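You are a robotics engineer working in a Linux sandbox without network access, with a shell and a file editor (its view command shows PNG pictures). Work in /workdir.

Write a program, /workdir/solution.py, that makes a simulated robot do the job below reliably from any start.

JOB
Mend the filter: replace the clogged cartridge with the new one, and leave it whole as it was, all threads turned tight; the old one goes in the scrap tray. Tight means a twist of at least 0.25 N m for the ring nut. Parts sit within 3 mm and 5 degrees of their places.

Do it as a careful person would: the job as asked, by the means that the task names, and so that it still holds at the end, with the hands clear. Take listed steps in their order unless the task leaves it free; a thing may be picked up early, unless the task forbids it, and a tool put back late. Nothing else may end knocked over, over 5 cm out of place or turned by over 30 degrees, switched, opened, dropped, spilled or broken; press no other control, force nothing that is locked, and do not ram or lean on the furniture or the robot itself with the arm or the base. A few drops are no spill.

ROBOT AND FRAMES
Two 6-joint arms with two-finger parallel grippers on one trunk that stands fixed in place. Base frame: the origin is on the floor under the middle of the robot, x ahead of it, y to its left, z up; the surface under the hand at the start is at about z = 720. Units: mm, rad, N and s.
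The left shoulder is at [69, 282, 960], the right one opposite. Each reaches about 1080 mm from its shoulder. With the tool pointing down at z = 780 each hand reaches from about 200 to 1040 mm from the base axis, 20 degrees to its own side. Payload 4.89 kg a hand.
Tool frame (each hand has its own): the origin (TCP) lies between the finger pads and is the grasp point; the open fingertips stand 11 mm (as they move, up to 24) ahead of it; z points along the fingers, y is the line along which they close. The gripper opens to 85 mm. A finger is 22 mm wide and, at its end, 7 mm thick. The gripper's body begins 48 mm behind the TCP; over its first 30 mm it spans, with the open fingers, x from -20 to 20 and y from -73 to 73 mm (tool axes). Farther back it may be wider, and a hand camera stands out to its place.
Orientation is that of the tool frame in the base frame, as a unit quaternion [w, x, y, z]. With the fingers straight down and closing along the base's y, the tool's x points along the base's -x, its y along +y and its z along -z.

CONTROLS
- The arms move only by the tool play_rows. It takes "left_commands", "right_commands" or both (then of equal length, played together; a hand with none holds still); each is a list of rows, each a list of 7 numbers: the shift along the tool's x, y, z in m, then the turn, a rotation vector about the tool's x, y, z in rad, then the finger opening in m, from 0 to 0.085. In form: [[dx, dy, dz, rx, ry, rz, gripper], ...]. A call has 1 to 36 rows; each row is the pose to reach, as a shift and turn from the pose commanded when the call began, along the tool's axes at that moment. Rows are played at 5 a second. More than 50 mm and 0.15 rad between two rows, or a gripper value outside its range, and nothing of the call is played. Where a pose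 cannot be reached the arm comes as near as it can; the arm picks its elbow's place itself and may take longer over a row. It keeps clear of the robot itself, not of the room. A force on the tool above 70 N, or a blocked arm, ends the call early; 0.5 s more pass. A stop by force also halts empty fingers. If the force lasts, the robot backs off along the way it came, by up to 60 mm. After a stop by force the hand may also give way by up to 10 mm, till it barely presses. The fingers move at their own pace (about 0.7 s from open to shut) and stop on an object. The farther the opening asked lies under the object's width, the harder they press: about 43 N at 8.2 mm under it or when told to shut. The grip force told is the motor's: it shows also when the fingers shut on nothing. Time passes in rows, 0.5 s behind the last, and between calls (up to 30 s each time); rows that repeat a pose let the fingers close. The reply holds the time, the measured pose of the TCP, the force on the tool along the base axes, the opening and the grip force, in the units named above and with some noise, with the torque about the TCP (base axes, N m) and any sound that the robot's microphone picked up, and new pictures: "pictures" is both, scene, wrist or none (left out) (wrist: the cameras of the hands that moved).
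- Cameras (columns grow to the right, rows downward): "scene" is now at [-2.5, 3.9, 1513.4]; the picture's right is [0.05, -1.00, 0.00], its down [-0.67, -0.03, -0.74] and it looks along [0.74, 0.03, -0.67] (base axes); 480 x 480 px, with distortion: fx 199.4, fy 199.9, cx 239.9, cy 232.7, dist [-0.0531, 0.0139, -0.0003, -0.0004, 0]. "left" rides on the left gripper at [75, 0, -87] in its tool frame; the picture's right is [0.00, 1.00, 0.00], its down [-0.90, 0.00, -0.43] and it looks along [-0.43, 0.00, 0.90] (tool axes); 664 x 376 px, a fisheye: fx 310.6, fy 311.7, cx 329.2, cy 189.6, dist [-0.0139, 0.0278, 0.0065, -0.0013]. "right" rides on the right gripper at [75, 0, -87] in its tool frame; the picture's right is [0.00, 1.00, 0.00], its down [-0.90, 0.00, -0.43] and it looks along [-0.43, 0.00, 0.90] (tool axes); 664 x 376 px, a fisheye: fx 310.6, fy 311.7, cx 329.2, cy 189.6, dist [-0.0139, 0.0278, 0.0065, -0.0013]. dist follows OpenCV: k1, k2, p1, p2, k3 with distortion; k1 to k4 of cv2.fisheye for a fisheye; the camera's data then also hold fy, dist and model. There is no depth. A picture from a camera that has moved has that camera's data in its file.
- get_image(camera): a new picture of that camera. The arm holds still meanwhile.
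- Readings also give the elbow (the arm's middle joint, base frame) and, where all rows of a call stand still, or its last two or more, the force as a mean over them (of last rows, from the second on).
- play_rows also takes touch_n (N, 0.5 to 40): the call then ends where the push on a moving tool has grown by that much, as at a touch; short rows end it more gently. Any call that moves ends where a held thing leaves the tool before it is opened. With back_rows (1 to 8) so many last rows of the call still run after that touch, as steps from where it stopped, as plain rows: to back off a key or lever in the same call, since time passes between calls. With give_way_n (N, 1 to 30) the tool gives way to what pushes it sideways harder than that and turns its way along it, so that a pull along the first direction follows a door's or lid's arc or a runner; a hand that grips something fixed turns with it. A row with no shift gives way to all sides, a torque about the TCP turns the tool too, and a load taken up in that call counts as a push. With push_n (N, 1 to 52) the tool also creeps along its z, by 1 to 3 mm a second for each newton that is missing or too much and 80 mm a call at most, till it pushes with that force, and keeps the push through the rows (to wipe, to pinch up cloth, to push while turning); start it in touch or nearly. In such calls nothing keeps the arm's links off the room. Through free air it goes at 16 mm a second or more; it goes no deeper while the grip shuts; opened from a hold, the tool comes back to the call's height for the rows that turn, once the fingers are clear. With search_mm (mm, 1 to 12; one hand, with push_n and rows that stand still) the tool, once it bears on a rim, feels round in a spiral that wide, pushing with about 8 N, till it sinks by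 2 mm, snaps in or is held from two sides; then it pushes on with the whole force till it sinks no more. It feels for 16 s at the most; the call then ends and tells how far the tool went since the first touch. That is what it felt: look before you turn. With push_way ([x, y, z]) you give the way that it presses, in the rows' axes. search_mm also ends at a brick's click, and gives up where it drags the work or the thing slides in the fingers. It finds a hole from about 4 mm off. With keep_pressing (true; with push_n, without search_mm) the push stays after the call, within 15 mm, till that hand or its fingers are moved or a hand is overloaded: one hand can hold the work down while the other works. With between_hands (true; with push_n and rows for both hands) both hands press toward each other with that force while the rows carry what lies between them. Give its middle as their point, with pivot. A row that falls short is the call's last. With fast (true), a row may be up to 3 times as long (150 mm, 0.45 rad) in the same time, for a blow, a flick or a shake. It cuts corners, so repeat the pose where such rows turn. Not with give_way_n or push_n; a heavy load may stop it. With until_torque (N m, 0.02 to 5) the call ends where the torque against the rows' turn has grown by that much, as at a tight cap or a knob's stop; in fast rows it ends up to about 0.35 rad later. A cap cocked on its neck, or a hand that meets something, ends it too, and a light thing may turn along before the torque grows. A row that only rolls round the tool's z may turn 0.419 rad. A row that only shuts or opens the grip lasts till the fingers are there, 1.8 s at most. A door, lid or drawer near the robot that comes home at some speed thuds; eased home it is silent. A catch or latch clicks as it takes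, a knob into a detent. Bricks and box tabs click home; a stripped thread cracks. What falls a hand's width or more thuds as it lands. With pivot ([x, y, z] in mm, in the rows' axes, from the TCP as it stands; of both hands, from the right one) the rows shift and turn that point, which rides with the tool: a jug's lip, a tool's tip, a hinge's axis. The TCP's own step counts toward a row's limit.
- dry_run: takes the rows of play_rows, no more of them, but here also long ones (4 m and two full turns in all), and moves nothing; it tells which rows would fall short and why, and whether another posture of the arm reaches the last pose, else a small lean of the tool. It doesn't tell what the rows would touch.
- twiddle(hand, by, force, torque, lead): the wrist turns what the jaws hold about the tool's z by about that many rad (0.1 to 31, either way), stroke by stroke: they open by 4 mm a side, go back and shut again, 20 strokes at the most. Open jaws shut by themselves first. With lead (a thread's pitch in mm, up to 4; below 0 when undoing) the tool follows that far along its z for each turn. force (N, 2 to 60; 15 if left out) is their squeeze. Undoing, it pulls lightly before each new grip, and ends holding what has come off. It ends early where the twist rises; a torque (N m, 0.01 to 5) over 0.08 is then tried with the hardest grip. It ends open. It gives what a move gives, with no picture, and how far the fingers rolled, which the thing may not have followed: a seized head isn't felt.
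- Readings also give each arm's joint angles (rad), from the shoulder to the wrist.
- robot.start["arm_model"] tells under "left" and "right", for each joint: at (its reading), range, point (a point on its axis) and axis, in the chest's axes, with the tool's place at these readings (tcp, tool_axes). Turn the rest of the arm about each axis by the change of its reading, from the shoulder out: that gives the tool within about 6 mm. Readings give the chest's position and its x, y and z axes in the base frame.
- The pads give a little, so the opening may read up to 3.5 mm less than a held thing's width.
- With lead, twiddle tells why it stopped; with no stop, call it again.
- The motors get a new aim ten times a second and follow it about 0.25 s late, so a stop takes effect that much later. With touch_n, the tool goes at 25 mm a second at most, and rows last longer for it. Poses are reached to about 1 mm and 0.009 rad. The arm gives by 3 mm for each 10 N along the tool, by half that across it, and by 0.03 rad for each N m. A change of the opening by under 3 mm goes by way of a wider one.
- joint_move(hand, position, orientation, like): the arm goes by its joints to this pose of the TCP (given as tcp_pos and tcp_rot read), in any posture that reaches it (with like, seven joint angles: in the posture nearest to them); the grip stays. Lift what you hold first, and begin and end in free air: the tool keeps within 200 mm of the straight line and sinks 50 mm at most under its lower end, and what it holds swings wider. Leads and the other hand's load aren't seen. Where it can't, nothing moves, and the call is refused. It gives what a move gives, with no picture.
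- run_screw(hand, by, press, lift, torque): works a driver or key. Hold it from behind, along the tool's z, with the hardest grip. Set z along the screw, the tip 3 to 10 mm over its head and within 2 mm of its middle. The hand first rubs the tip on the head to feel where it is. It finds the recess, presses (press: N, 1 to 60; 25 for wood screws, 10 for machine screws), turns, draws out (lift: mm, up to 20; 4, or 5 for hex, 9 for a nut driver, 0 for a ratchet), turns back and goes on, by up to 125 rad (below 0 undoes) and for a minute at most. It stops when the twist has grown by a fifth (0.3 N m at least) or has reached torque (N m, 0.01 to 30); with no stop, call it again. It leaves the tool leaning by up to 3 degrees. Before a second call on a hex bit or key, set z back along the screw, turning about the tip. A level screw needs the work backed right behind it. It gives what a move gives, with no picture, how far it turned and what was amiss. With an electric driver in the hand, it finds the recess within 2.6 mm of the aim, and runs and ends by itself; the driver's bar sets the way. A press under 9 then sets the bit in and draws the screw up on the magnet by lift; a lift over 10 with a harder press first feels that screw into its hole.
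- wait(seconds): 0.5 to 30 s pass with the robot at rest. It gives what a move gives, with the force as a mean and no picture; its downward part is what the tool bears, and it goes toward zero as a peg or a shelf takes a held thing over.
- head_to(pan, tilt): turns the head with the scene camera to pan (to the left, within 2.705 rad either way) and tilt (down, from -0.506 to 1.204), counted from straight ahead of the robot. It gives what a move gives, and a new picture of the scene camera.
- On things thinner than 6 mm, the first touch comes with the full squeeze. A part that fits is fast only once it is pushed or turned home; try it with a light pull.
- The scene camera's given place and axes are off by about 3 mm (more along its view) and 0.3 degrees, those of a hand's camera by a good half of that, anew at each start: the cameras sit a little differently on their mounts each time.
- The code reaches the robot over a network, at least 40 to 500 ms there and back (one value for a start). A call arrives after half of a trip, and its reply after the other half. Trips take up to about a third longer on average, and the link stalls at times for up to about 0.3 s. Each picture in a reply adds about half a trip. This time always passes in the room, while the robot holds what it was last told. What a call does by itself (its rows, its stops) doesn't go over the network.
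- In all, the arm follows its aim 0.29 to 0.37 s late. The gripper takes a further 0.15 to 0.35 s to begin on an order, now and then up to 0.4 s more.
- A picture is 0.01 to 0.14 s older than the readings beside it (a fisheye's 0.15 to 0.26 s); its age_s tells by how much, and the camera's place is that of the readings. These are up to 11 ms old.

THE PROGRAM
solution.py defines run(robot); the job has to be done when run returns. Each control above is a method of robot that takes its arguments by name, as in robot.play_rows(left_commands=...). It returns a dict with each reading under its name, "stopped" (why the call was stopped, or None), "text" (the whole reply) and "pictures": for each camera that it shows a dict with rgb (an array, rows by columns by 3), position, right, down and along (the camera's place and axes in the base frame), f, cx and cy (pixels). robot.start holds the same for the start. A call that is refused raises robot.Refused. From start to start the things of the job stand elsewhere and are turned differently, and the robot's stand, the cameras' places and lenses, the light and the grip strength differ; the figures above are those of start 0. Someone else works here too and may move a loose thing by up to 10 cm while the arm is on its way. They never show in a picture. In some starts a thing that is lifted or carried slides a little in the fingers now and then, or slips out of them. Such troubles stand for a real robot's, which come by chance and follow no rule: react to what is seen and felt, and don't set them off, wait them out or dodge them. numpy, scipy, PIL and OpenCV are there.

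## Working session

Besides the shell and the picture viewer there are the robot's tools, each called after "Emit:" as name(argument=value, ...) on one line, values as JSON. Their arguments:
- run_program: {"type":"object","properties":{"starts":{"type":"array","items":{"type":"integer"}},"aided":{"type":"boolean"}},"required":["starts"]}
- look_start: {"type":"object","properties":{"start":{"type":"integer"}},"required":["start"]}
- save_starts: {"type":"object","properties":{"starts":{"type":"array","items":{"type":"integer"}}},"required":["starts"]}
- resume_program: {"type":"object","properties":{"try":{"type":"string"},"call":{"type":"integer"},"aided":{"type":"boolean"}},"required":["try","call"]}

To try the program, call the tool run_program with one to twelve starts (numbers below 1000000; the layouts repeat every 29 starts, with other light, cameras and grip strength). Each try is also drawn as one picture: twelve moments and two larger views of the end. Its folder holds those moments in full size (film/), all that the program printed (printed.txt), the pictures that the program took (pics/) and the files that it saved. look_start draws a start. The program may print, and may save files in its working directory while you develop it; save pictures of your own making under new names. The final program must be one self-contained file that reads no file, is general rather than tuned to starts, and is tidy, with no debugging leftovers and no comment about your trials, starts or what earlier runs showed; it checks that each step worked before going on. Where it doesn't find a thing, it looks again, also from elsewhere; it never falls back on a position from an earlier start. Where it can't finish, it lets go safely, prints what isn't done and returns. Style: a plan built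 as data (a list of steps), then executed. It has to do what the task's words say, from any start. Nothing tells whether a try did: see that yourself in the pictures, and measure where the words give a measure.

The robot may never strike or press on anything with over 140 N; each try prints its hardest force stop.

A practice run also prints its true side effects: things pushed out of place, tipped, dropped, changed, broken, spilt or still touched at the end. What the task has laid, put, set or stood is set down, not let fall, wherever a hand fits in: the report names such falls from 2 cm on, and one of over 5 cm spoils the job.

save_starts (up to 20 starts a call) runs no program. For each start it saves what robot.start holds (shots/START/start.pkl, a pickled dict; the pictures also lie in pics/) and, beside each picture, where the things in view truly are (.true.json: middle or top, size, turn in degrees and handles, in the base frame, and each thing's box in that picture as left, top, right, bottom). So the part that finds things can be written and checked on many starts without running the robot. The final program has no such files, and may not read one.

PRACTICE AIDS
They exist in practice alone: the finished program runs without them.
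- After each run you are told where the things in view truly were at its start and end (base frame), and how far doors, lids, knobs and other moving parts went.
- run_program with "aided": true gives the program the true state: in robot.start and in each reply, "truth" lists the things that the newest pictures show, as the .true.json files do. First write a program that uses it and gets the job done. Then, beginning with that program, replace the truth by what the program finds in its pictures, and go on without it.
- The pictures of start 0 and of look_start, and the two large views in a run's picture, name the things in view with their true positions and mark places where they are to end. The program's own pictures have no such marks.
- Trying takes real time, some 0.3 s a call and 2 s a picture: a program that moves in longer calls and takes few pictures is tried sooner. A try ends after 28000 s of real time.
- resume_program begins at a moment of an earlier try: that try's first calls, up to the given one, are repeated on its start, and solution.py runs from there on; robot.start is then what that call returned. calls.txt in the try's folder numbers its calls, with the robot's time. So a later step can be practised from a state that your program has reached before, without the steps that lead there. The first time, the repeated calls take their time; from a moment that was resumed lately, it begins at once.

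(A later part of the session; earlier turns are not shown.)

Emit:
run_program(starts=[118,120,121,122,123,124,126,127,128,129,130,131], aided=true)

```text
start 118: the program ran to its end; ended at 533 s after 185 calls; force stops 0; side effects: none; picture: runs/019_start118/film.png
truly, at the start (base frame, mm): filter dome middle [632.0, 35.0, 812.0], turned -90.0 degrees; new cartridge middle [563.0, 387.0, 754.0], turned 131.0 degrees; ring nut middle [632.0, 35.0, 769.0], turned -90.0 degrees; scrap tray top [557.0, -245.0, 724.0], turned -90.0 degrees; cartridge rack middle [567.0, 305.0, 732.0], turned -90.0 degrees; scrap tray middle [557.0, -245.0, 735.0], turned -90.0 degrees; filter leaflet middle [838.0, 154.0, 853.0], turned -86.0 degrees; yellow lead plug middle [494.0, 569.0, 727.0], turned -146.0 degrees; air coupling middle [582.0, -450.0, 757.0], turned -90.0 degrees; black hose plug middle [444.0, 569.0, 727.0], turned -146.0 degrees; brass stem middle [532.0, -450.0, 759.0], turned -90.0 degrees; blue hose plug middle [394.0, 569.0, 727.0], turned -146.0 degrees; brass stem middle [482.0, -450.0, 759.0], turned -90.0 degrees; exhaust silencer middle [582.0, -500.0, 758.0], turned -90.0 degrees
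truly, at the end (base frame, mm): filter dome middle [632.0, 35.0, 812.0], turned -90.0 degrees; new cartridge middle [632.0, 35.0, 801.0], turned 132.0 degrees; ring nut middle [632.0, 35.0, 769.0], turned -57.0 degrees; clogged cartridge middle [565.0, -246.0, 738.0], turned -89.0 degrees; scrap tray top [557.0, -245.0, 724.0], turned -90.0 degrees; brass stem middle [432.0, -450.0, 759.0], turned -90.0 degrees; brass stem middle [482.0, -450.0, 759.0], turned -90.0 degrees; brass stem middle [432.0, -500.0, 759.0], turned -90.0 degrees; brass stem middle [482.0, -500.0, 759.0], turned -90.0 degrees; brass stem middle [532.0, -450.0, 759.0], turned -90.0 degrees; brass stem middle [532.0, -500.0, 759.0], turned -90.0 degrees; air coupling middle [582.0, -450.0, 757.0], turned -90.0 degrees; stem rack middle [507.0, -475.0, 733.0], turned -90.0 degrees; exhaust silencer middle [582.0, -500.0, 758.0], turned -90.0 degrees; black hose plug middle [444.0, 569.0, 727.0], turned -146.0 degrees; blue hose plug middle [394.0, 569.0, 727.0], turned -146.0 degrees
The filter is mended.

start 120: the program ran to its end; ended at 579 s after 187 calls; force stops 0; side effects: none; picture: runs/019_start120/film.png
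truly, at the start (base frame, mm): filter dome middle [632.0, 85.0, 812.0], turned -90.0 degrees; new cartridge middle [485.0, 425.0, 754.0], turned -165.0 degrees; ring nut middle [632.0, 85.0, 769.0], turned -90.0 degrees; scrap tray top [557.0, -195.0, 724.0], turned -90.0 degrees; scrap tray middle [557.0, -195.0, 735.0], turned -90.0 degrees; cartridge rack middle [567.0, 355.0, 732.0], turned -90.0 degrees; brass stem middle [532.0, -400.0, 759.0], turned -90.0 degrees; air coupling middle [582.0, -400.0, 757.0], turned -90.0 degrees; brass stem middle [482.0, -400.0, 759.0], turned -90.0 degrees; brass stem middle [432.0, -400.0, 759.0], turned -90.0 degrees; yellow lead plug middle [494.0, 619.0, 727.0], turned -146.0 degrees; exhaust silencer middle [582.0, -450.0, 758.0], turned -90.0 degrees; brass stem middle [532.0, -450.0, 759.0], turned -90.0 degrees; black hose plug middle [444.0, 619.0, 727.0], turned -146.0 degrees; brass stem middle [482.0, -450.0, 759.0], turned -90.0 degrees; stem rack middle [507.0, -425.0, 733.0], turned -90.0 degrees
truly, at the end (base frame, mm): filter dome middle [632.0, 85.0, 812.0], turned -90.0 degrees; new cartridge middle [632.0, 85.0, 801.0], turned -165.0 degrees; ring nut middle [632.0, 85.0, 769.0], turned -47.0 degrees; clogged cartridge middle [566.0, -195.0, 738.0], turned -90.0 degrees; scrap tray top [557.0, -195.0, 724.0], turned -90.0 degrees; brass stem middle [432.0, -450.0, 759.0], turned -90.0 degrees; brass stem middle [432.0, -400.0, 759.0], turned -90.0 degrees; brass stem middle [482.0, -450.0, 759.0], turned -90.0 degrees; brass stem middle [482.0, -400.0, 759.0], turned -90.0 degrees; brass stem middle [532.0, -450.0, 759.0], turned -90.0 degrees; brass stem middle [532.0, -400.0, 759.0], turned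 -90.0 degrees; exhaust silencer middle [582.0, -450.0, 758.0], turned -90.0 degrees; stem rack middle [507.0, -425.0, 733.0], turned -90.0 degrees; air coupling middle [582.0, -400.0, 757.0], turned -90.0 degrees; cartridge rack middle [567.0, 355.0, 732.0], turned -90.0 degrees; black hose plug middle [444.0, 619.0, 727.0], turned -146.0 degrees
The filter is mended.

start 121: the program ran to its end; ended at 551 s after 190 calls; force stops 0; side effects: none; picture: runs/019_start121/film.png
truly, at the start (base frame, mm): filter dome middle [632.0, 35.0, 812.0], turned -90.0 degrees; new cartridge middle [610.0, 208.0, 754.0], turned 90.0 degrees; ring nut middle [632.0, 35.0, 769.0], turned -90.0 degrees; scrap tray top [557.0, -245.0, 724.0], turned -90.0 degrees; scrap tray middle [557.0, -245.0, 735.0], turned -90.0 degrees; cartridge rack middle [567.0, 305.0, 732.0], turned -90.0 degrees; brass stem middle [532.0, -450.0, 759.0], turned -90.0 degrees; brass stem middle [482.0, -450.0, 759.0], turned -90.0 degrees; air coupling middle [582.0, -450.0, 757.0], turned -90.0 degrees; brass stem middle [432.0, -450.0, 759.0], turned -90.0 degrees; filter leaflet middle [794.0, -68.0, 853.0], turned -96.0 degrees; brass stem middle [532.0, -500.0, 759.0], turned -90.0 degrees; brass stem middle [482.0, -500.0, 759.0], turned -90.0 degrees; exhaust silencer middle [582.0, -500.0, 758.0], turned -90.0 degrees; brass stem middle [432.0, -500.0, 759.0], turned -90.0 degrees; stem rack middle [507.0, -475.0, 733.0], turned -90.0 degrees
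truly, at the end (base frame, mm): filter dome middle [632.0, 35.0, 812.0], turned -90.0 degrees; new cartridge middle [632.0, 35.0, 801.0], turned 90.0 degrees; ring nut middle [632.0, 35.0, 769.0], turned -52.0 degrees; clogged cartridge middle [562.0, -243.0, 738.0], turned -90.0 degrees; scrap tray top [557.0, -245.0, 724.0], turned -90.0 degrees; brass stem middle [432.0, -450.0, 759.0], turned -90.0 degrees; brass stem middle [482.0, -450.0, 759.0], turned -90.0 degrees; brass stem middle [432.0, -500.0, 759.0], turned -90.0 degrees; brass stem middle [482.0, -500.0, 759.0], turned -90.0 degrees; brass stem middle [532.0, -450.0, 759.0], turned -90.0 degrees; brass stem middle [532.0, -500.0, 759.0], turned -90.0 degrees; air coupling middle [582.0, -450.0, 757.0], turned -90.0 degrees; stem rack middle [507.0, -475.0, 733.0], turned -90.0 degrees; exhaust silencer middle [582.0, -500.0, 758.0], turned -90.0 degrees; black hose plug middle [444.0, 569.0, 727.0], turned -146.0 degrees; blue hose plug middle [394.0, 569.0, 727.0], turned -146.0 degrees
The filter is mended.

start 122: the program ran to its end; ended at 601 s after 188 calls; force stops 0; side effects: none; picture: runs/019_start122/film.png
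truly, at the start (base frame, mm): filter dome middle [632.0, 85.0, 812.0], turned -90.0 degrees; new cartridge middle [479.0, 370.0, 754.0], turned -158.0 degrees; ring nut middle [632.0, 85.0, 769.0], turned -90.0 degrees; scrap tray top [557.0, -195.0, 724.0], turned -90.0 degrees; cartridge rack middle [567.0, 355.0, 732.0], turned -90.0 degrees; scrap tray middle [557.0, -195.0, 735.0], turned -90.0 degrees; filter leaflet middle [869.0, 167.0, 853.0], turned -89.0 degrees
truly, at the end (base frame, mm): filter dome middle [632.0, 85.0, 812.0], turned -90.0 degrees; new cartridge middle [632.0, 85.0, 801.0], turned -159.0 degrees; ring nut middle [632.0, 85.0, 769.0], turned -55.0 degrees; clogged cartridge middle [563.0, -193.0, 738.0], turned -90.0 degrees; scrap tray top [557.0, -195.0, 724.0], turned -90.0 degrees; brass stem middle [432.0, -450.0, 759.0], turned -90.0 degrees; brass stem middle [432.0, -400.0, 759.0], turned -90.0 degrees; brass stem middle [482.0, -450.0, 759.0], turned -90.0 degrees; brass stem middle [482.0, -400.0, 759.0], turned -90.0 degrees; brass stem middle [532.0, -450.0, 759.0], turned -90.0 degrees; brass stem middle [532.0, -400.0, 759.0], turned -90.0 degrees; exhaust silencer middle [582.0, -450.0, 758.0], turned -90.0 degrees; stem rack middle [507.0, -425.0, 733.0], turned -90.0 degrees; air coupling middle [582.0, -400.0, 757.0], turned -90.0 degrees; cartridge rack middle [567.0, 355.0, 732.0], turned -90.0 degrees; black hose plug middle [444.0, 619.0, 727.0], turned -146.0 degrees
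The filter is mended.

start 123: the program ran to its end; ended at 552 s after 190 calls; force stops 0; side effects: none; picture: runs/019_start123/film.png
truly, at the start (base frame, mm): filter dome middle [632.0, -15.0, 812.0], turned -90.0 degrees; new cartridge middle [566.0, 343.0, 754.0], turned 101.0 degrees; ring nut middle [632.0, -15.0, 769.0], turned -90.0 degrees; scrap tray top [557.0, -295.0, 724.0], turned -90.0 degrees; scrap tray middle [557.0, -295.0, 735.0], turned -90.0 degrees; cartridge rack middle [567.0, 255.0, 732.0], turned -90.0 degrees; brass stem middle [532.0, -500.0, 759.0], turned -90.0 degrees; air coupling middle [582.0, -500.0, 757.0], turned -90.0 degrees; brass stem middle [482.0, -500.0, 759.0], turned -90.0 degrees; brass stem middle [432.0, -500.0, 759.0], turned -90.0 degrees
truly, at the end (base frame, mm): filter dome middle [632.0, -15.0, 812.0], turned -90.0 degrees; new cartridge middle [632.0, -15.0, 801.0], turned 101.0 degrees; ring nut middle [632.0, -15.0, 769.0], turned 11.0 degrees; clogged cartridge middle [561.0, -301.0, 738.0], turned -89.0 degrees; scrap tray top [557.0, -295.0, 724.0], turned -90.0 degrees; brass stem middle [432.0, -500.0, 759.0], turned -90.0 degrees; brass stem middle [482.0, -500.0, 759.0], turned -90.0 degrees; brass stem middle [432.0, -550.0, 759.0], turned -90.0 degrees; brass stem middle [532.0, -500.0, 759.0], turned -90.0 degrees; brass stem middle [482.0, -550.0, 759.0], turned -90.0 degrees; brass stem middle [532.0, -550.0, 759.0], turned -90.0 degrees; black hose plug middle [444.0, 519.0, 727.0], turned -146.0 degrees; blue hose plug middle [394.0, 519.0, 727.0], turned -146.0 degrees; air coupling middle [582.0, -500.0, 757.0], turned -90.0 degrees; yellow lead plug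 middle [494.0, 519.0, 727.0], turned -146.0 degrees; stem rack middle [507.0, -525.0, 733.0], turned -90.0 degrees
The filter is mended.

start 124: the program ran to its end; ended at 622 s after 203 calls; force stops 0; side effects: none; picture: runs/019_start124/film.png
truly, at the start (base frame, mm): filter dome middle [632.0, -15.0, 812.0], turned -90.0 degrees; new cartridge middle [591.0, 171.0, 754.0], turned -155.0 degrees; ring nut middle [632.0, -15.0, 769.0], turned -90.0 degrees; scrap tray top [557.0, -295.0, 724.0], turned -90.0 degrees; cartridge rack middle [567.0, 255.0, 732.0], turned -90.0 degrees; filter leaflet middle [864.0, 66.0, 853.0], turned -86.0 degrees; scrap tray middle [557.0, -295.0, 735.0], turned -90.0 degrees; brass stem middle [482.0, -500.0, 759.0], turned -90.0 degrees; brass stem middle [532.0, -500.0, 759.0], turned -90.0 degrees; yellow lead plug middle [494.0, 519.0, 727.0], turned -146.0 degrees; brass stem middle [432.0, -500.0, 759.0], turned -90.0 degrees; air coupling middle [582.0, -500.0, 757.0], turned -90.0 degrees
truly, at the end (base frame, mm): filter dome middle [632.0, -15.0, 812.0], turned -83.0 degrees; new cartridge middle [632.0, -15.0, 801.0], turned -155.0 degrees; ring nut middle [632.0, -15.0, 770.0], turned 24.0 degrees; clogged cartridge middle [563.0, -287.0, 738.0], turned -90.0 degrees; scrap tray top [557.0, -295.0, 724.0], turned -90.0 degrees; brass stem middle [432.0, -500.0, 759.0], turned -90.0 degrees; brass stem middle [482.0, -500.0, 759.0], turned -90.0 degrees; brass stem middle [432.0, -550.0, 759.0], turned -90.0 degrees; brass stem middle [532.0, -500.0, 759.0], turned -90.0 degrees; brass stem middle [482.0, -550.0, 759.0], turned -90.0 degrees; black hose plug middle [444.0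, 519.0, 727.0], turned -146.0 degrees; brass stem middle [532.0, -550.0, 759.0], turned -90.0 degrees; blue hose plug middle [394.0, 519.0, 727.0], turned -146.0 degrees; yellow lead plug middle [494.0, 519.0, 727.0], turned -146.0 degrees; air coupling middle [582.0, -500.0, 757.0], turned -90.0 degrees; stem rack middle [507.0, -525.0, 733.0], turned -90.0 degrees
stand the dome and the nut aside: the dome with its ring nut slid in the fingers
stand the dome and the nut aside: the dome with its ring nut slid in the fingers
The filter is mended.

start 126: the program ran to its end; ended at 542 s after 183 calls; force stops 0; side effects: none; picture: runs/019_start126/film.png
truly, at the start (base frame, mm): filter dome middle [632.0, 35.0, 812.0], turned -90.0 degrees; new cartridge middle [674.0, 177.0, 754.0], turned -97.0 degrees; ring nut middle [632.0, 35.0, 769.0], turned -90.0 degrees; scrap tray top [557.0, -245.0, 724.0], turned -90.0 degrees; air coupling middle [582.0, -450.0, 757.0], turned -90.0 degrees; cartridge rack middle [567.0, 305.0, 732.0], turned -90.0 degrees; brass stem middle [532.0, -450.0, 759.0], turned -90.0 degrees; scrap tray middle [557.0, -245.0, 735.0], turned -90.0 degrees; exhaust silencer middle [582.0, -500.0, 758.0], turned -90.0 degrees; brass stem middle [482.0, -450.0, 759.0], turned -90.0 degrees; brass stem middle [532.0, -500.0, 759.0], turned -90.0 degrees; brass stem middle [482.0, -500.0, 759.0], turned -90.0 degrees; brass stem middle [432.0, -450.0, 759.0], turned -90.0 degrees; stem rack middle [507.0, -475.0, 733.0], turned -90.0 degrees; brass stem middle [432.0, -500.0, 759.0], turned -90.0 degrees
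truly, at the end (base frame, mm): filter dome middle [632.0, 35.0, 812.0], turned -90.0 degrees; new cartridge middle [632.0, 35.0, 801.0], turned -98.0 degrees; ring nut middle [632.0, 35.0, 769.0], turned -49.0 degrees; clogged cartridge middle [561.0, -244.0, 738.0], turned -90.0 degrees; scrap tray top [557.0, -245.0, 724.0], turned -90.0 degrees; brass stem middle [432.0, -450.0, 759.0], turned -90.0 degrees; brass stem middle [482.0, -450.0, 759.0], turned -90.0 degrees; brass stem middle [432.0, -500.0, 759.0], turned -90.0 degrees; brass stem middle [482.0, -500.0, 759.0], turned -90.0 degrees; brass stem middle [532.0, -450.0, 759.0], turned -90.0 degrees; brass stem middle [532.0, -500.0, 759.0], turned -90.0 degrees; air coupling middle [582.0, -450.0, 757.0], turned -90.0 degrees; stem rack middle [507.0, -475.0, 733.0], turned -90.0 degrees; exhaust silencer middle [582.0, -500.0, 758.0], turned -90.0 degrees; black hose plug middle [444.0, 569.0, 727.0], turned -146.0 degrees; blue hose plug middle [394.0, 569.0, 727.0], turned -146.0 degrees
The filter is mended.

start 127: the program ran to its end; ended at 601 s after 183 calls; force stops 0; side effects: none; picture: runs/019_start127/film.png
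truly, at the start (base frame, mm): filter dome middle [632.0, 35.0, 812.0], turned -90.0 degrees; new cartridge middle [580.0, 139.0, 754.0], turned -177.0 degrees; ring nut middle [632.0, 35.0, 769.0], turned -90.0 degrees; scrap tray top [557.0, -245.0, 724.0], turned -90.0 degrees; scrap tray middle [557.0, -245.0, 735.0], turned -90.0 degrees; filter leaflet middle [815.0, -3.0, 853.0], turned -97.0 degrees; cartridge rack middle [567.0, 305.0, 732.0], turned -90.0 degrees; air coupling middle [582.0, -450.0, 757.0], turned -90.0 degrees; brass stem middle [532.0, -450.0, 759.0], turned -90.0 degrees; exhaust silencer middle [582.0, -500.0, 758.0], turned -90.0 degrees; brass stem middle [482.0, -450.0, 759.0], turned -90.0 degrees; brass stem middle [532.0, -500.0, 759.0], turned -90.0 degrees
truly, at the end (base frame, mm): filter dome middle [490.0, -55.0, 748.0], turned 49.0 degrees; new cartridge middle [632.0, 35.0, 801.0], turned 27.0 degrees; ring nut middle [489.0, -56.0, 749.0], turned 3.0 degrees; clogged cartridge middle [558.0, -249.0, 738.0], turned -90.0 degrees; scrap tray top [557.0, -245.0, 724.0], turned -90.0 degrees; brass stem middle [432.0, -450.0, 759.0], turned -90.0 degrees; brass stem middle [482.0, -450.0, 759.0], turned -90.0 degrees; brass stem middle [432.0, -500.0, 759.0], turned -90.0 degrees; brass stem middle [482.0, -500.0, 759.0], turned -90.0 degrees; brass stem middle [532.0, -450.0, 759.0], turned -90.0 degrees; brass stem middle [532.0, -500.0, 759.0], turned -90.0 degrees; air coupling middle [582.0, -450.0, 757.0], turned -90.0 degrees; stem rack middle [507.0, -475.0, 733.0], turned -90.0 degrees; exhaust silencer middle [582.0, -500.0, 758.0], turned -90.0 degrees; black hose plug middle [444.0, 569.0, 727.0], turned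 -146.0 degrees; blue hose plug middle [394.0, 569.0, 727.0], turned -146.0 degrees
push the new cartridge home: the new cartridge slipped from the fingers
put the dome and the nut back: the dome with its ring nut slipped from the fingers
put the dome and the nut back: the dome with its ring nut is nowhere to be seen
put the dome and the nut back: the dome with its ring nut is nowhere to be seen
put the dome and the nut back: the dome with its ring nut is nowhere to be seen
put the dome and the nut back: the dome with its ring nut is nowhere to be seen
Not done: put the dome and the nut back; turn the ring nut tight; take the hands clear

start 128: the program ran to its end; ended at 562 s after 183 calls; force stops 0; side effects: none; picture: runs/019_start128/film.png
truly, at the start (base frame, mm): filter dome middle [632.0, -15.0, 812.0], turned -90.0 degrees; new cartridge middle [604.0, 182.0, 754.0], turned 8.0 degrees; ring nut middle [632.0, -15.0, 769.0], turned -90.0 degrees; scrap tray top [557.0, -295.0, 724.0], turned -90.0 degrees; air coupling middle [582.0, -500.0, 757.0], turned -90.0 degrees; exhaust silencer middle [582.0, -550.0, 758.0], turned -90.0 degrees; brass stem middle [532.0, -500.0, 759.0], turned -90.0 degrees; cartridge rack middle [567.0, 255.0, 732.0], turned -90.0 degrees; brass stem middle [532.0, -550.0, 759.0], turned -90.0 degrees; scrap tray middle [557.0, -295.0, 735.0], turned -90.0 degrees; brass stem middle [482.0, -500.0, 759.0], turned -90.0 degrees; brass stem middle [482.0, -550.0, 759.0], turned -90.0 degrees; stem rack middle [507.0, -525.0, 733.0], turned -90.0 degrees; brass stem middle [432.0, -500.0, 759.0], turned -90.0 degrees; filter leaflet middle [813.0, -35.0, 853.0], turned -85.0 degrees; brass stem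 middle [432.0, -550.0, 759.0], turned -90.0 degrees
truly, at the end (base frame, mm): filter dome middle [632.0, -15.0, 812.0], turned -90.0 degrees; new cartridge middle [632.0, -15.0, 801.0], turned 9.0 degrees; ring nut middle [632.0, -15.0, 769.0], turned -53.0 degrees; clogged cartridge middle [558.0, -289.0, 738.0], turned -91.0 degrees; scrap tray top [557.0, -295.0, 724.0], turned -90.0 degrees; brass stem middle [432.0, -500.0, 759.0], turned -90.0 degrees; brass stem middle [482.0, -500.0, 759.0], turned -90.0 degrees; brass stem middle [432.0, -550.0, 759.0], turned -90.0 degrees; brass stem middle [532.0, -500.0, 759.0], turned -90.0 degrees; brass stem middle [482.0, -550.0, 759.0], turned -90.0 degrees; black hose plug middle [444.0, 519.0, 727.0], turned -146.0 degrees; blue hose plug middle [394.0, 519.0, 727.0], turned -146.0 degrees; brass stem middle [532.0, -550.0, 759.0], turned -90.0 degrees; yellow lead plug middle [494.0, 519.0, 727.0], turned -146.0 degrees; air coupling middle [582.0, -500.0, 757.0], turned -90.0 degrees; stem rack middle [507.0, -525.0, 733.0], turned -90.0 degrees
The filter is mended.

start 129: the program ran to its end; ended at 546 s after 178 calls; force stops 0; side effects: none; picture: runs/019_start129/film.png
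truly, at the start (base frame, mm): filter dome middle [632.0, 35.0, 812.0], turned -90.0 degrees; new cartridge middle [451.0, 261.0, 754.0], turned 90.0 degrees; ring nut middle [632.0, 35.0, 769.0], turned -90.0 degrees; scrap tray top [557.0, -245.0, 724.0], turned -90.0 degrees; cartridge rack middle [567.0, 305.0, 732.0], turned -90.0 degrees; scrap tray middle [557.0, -245.0, 735.0], turned -90.0 degrees; air coupling middle [582.0, -450.0, 757.0], turned -90.0 degrees; filter leaflet middle [829.0, -82.0, 853.0], turned -97.0 degrees; brass stem middle [532.0, -450.0, 759.0], turned -90.0 degrees; exhaust silencer middle [582.0, -500.0, 758.0], turned -90.0 degrees; brass stem middle [482.0, -450.0, 759.0], turned -90.0 degrees; brass stem middle [532.0, -500.0, 759.0], turned -90.0 degrees; brass stem middle [432.0, -450.0, 759.0], turned -90.0 degrees; brass stem middle [482.0, -500.0, 759.0], turned -90.0 degrees; stem rack middle [507.0, -475.0, 733.0], turned -90.0 degrees
truly, at the end (base frame, mm): filter dome middle [632.0, 35.0, 812.0], turned -90.0 degrees; new cartridge middle [632.0, 35.0, 801.0], turned 90.0 degrees; ring nut middle [632.0, 35.0, 769.0], turned -61.0 degrees; clogged cartridge middle [565.0, -244.0, 738.0], turned -91.0 degrees; scrap tray top [557.0, -245.0, 724.0], turned -90.0 degrees; brass stem middle [432.0, -450.0, 759.0], turned -90.0 degrees; brass stem middle [482.0, -450.0, 759.0], turned -90.0 degrees; brass stem middle [432.0, -500.0, 759.0], turned -90.0 degrees; brass stem middle [482.0, -500.0, 759.0], turned -90.0 degrees; brass stem middle [532.0, -450.0, 759.0], turned -90.0 degrees; brass stem middle [532.0, -500.0, 759.0], turned -90.0 degrees; air coupling middle [582.0, -450.0, 757.0], turned -90.0 degrees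; stem rack middle [507.0, -475.0, 733.0], turned -90.0 degrees; exhaust silencer middle [582.0, -500.0, 758.0], turned -90.0 degrees; black hose plug middle [444.0, 569.0, 727.0], turned -146.0 degrees; blue hose plug middle [394.0, 569.0, 727.0], turned -146.0 degrees
The filter is mended.

start 130: the program ran to its end; ended at 594 s after 188 calls; force stops 0; side effects: none; picture: runs/019_start130/film.png
truly, at the start (base frame, mm): filter dome middle [632.0, 35.0, 812.0], turned -90.0 degrees; new cartridge middle [606.0, 153.0, 754.0], turned -167.0 degrees; ring nut middle [632.0, 35.0, 769.0], turned -90.0 degrees; scrap tray top [557.0, -245.0, 724.0], turned -90.0 degrees; scrap tray middle [557.0, -245.0, 735.0], turned -90.0 degrees; air coupling middle [582.0, -450.0, 757.0], turned -90.0 degrees; filter leaflet middle [817.0, 172.0, 853.0], turned -90.0 degrees; brass stem middle [532.0, -450.0, 759.0], turned -90.0 degrees; exhaust silencer middle [582.0, -500.0, 758.0], turned -90.0 degrees; cartridge rack middle [567.0, 305.0, 732.0], turned -90.0 degrees; brass stem middle [482.0, -450.0, 759.0], turned -90.0 degrees; brass stem middle [532.0, -500.0, 759.0], turned -90.0 degrees; brass stem middle [432.0, -450.0, 759.0], turned -90.0 degrees; brass stem middle [482.0, -500.0, 759.0], turned -90.0 degrees; stem rack middle [507.0, -475.0, 733.0], turned -90.0 degrees
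truly, at the end (base frame, mm): filter dome middle [632.0, 35.0, 812.0], turned -89.0 degrees; new cartridge middle [632.0, 35.0, 801.0], turned -166.0 degrees; ring nut middle [632.0, 35.0, 769.0], turned 14.0 degrees; clogged cartridge middle [562.0, -240.0, 738.0], turned -91.0 degrees; scrap tray top [557.0, -245.0, 724.0], turned -90.0 degrees; brass stem middle [432.0, -450.0, 759.0], turned -90.0 degrees; brass stem middle [482.0, -450.0, 759.0], turned -90.0 degrees; brass stem middle [432.0, -500.0, 759.0], turned -90.0 degrees; brass stem middle [482.0, -500.0, 759.0], turned -90.0 degrees; brass stem middle [532.0, -450.0, 759.0], turned -90.0 degrees; brass stem middle [532.0, -500.0, 759.0], turned -90.0 degrees; air coupling middle [582.0, -450.0, 757.0], turned -90.0 degrees; stem rack middle [507.0, -475.0, 733.0], turned -90.0 degrees; exhaust silencer middle [582.0, -500.0, 758.0], turned -90.0 degrees; black hose plug middle [444.0, 569.0, 727.0], turned -146.0 degrees; blue hose plug middle [394.0, 569.0, 727.0], turned -146.0 degrees
The filter is mended.

start 131: the program ran to its end; ended at 560 s after 196 calls; force stops 0; side effects: none; picture: runs/019_start131/film.png
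truly, at the start (base frame, mm): filter dome middle [632.0, 35.0, 812.0], turned -90.0 degrees; new cartridge middle [697.0, 169.0, 754.0], turned 23.0 degrees; ring nut middle [632.0, 35.0, 769.0], turned -90.0 degrees; scrap tray top [557.0, -245.0, 724.0], turned -90.0 degrees; scrap tray middle [557.0, -245.0, 735.0], turned -90.0 degrees; air coupling middle [582.0, -450.0, 757.0], turned -90.0 degrees; cartridge rack middle [567.0, 305.0, 732.0], turned -90.0 degrees; brass stem middle [532.0, -450.0, 759.0], turned -90.0 degrees; exhaust silencer middle [582.0, -500.0, 758.0], turned -90.0 degrees; brass stem middle [482.0, -450.0, 759.0], turned -90.0 degrees; brass stem middle [532.0, -500.0, 759.0], turned -90.0 degrees; brass stem middle [432.0, -450.0, 759.0], turned -90.0 degrees; brass stem middle [482.0, -500.0, 759.0], turned -90.0 degrees; stem rack middle [507.0, -475.0, 733.0], turned -90.0 degrees; filter leaflet middle [870.0, 100.0, 853.0], turned -88.0 degrees; brass stem middle [432.0, -500.0, 759.0], turned -90.0 degrees
truly, at the end (base frame, mm): filter dome middle [632.0, 35.0, 812.0], turned -87.0 degrees; new cartridge middle [632.0, 35.0, 801.0], turned 21.0 degrees; ring nut middle [632.0, 35.0, 769.0], turned -46.0 degrees; clogged cartridge middle [560.0, -246.0, 738.0], turned -90.0 degrees; scrap tray top [557.0, -245.0, 724.0], turned -90.0 degrees; brass stem middle [432.0, -450.0, 759.0], turned -90.0 degrees; brass stem middle [482.0, -450.0, 759.0], turned -90.0 degrees; brass stem middle [432.0, -500.0, 759.0], turned -90.0 degrees; brass stem middle [482.0, -500.0, 759.0], turned -90.0 degrees; brass stem middle [532.0, -450.0, 759.0], turned -90.0 degrees; brass stem middle [532.0, -500.0, 759.0], turned -90.0 degrees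; stem rack middle [507.0, -475.0, 733.0], turned -90.0 degrees; air coupling middle [582.0, -450.0, 757.0], turned -90.0 degrees; exhaust silencer middle [582.0, -500.0, 758.0], turned -90.0 degrees; black hose plug middle [444.0, 569.0, 727.0], turned -146.0 degrees; blue hose plug middle [394.0, 569.0, 727.0], turned -146.0 degrees
put the dome and the nut back: the dome with its ring nut slipped from the fingers
The filter is mended.
```

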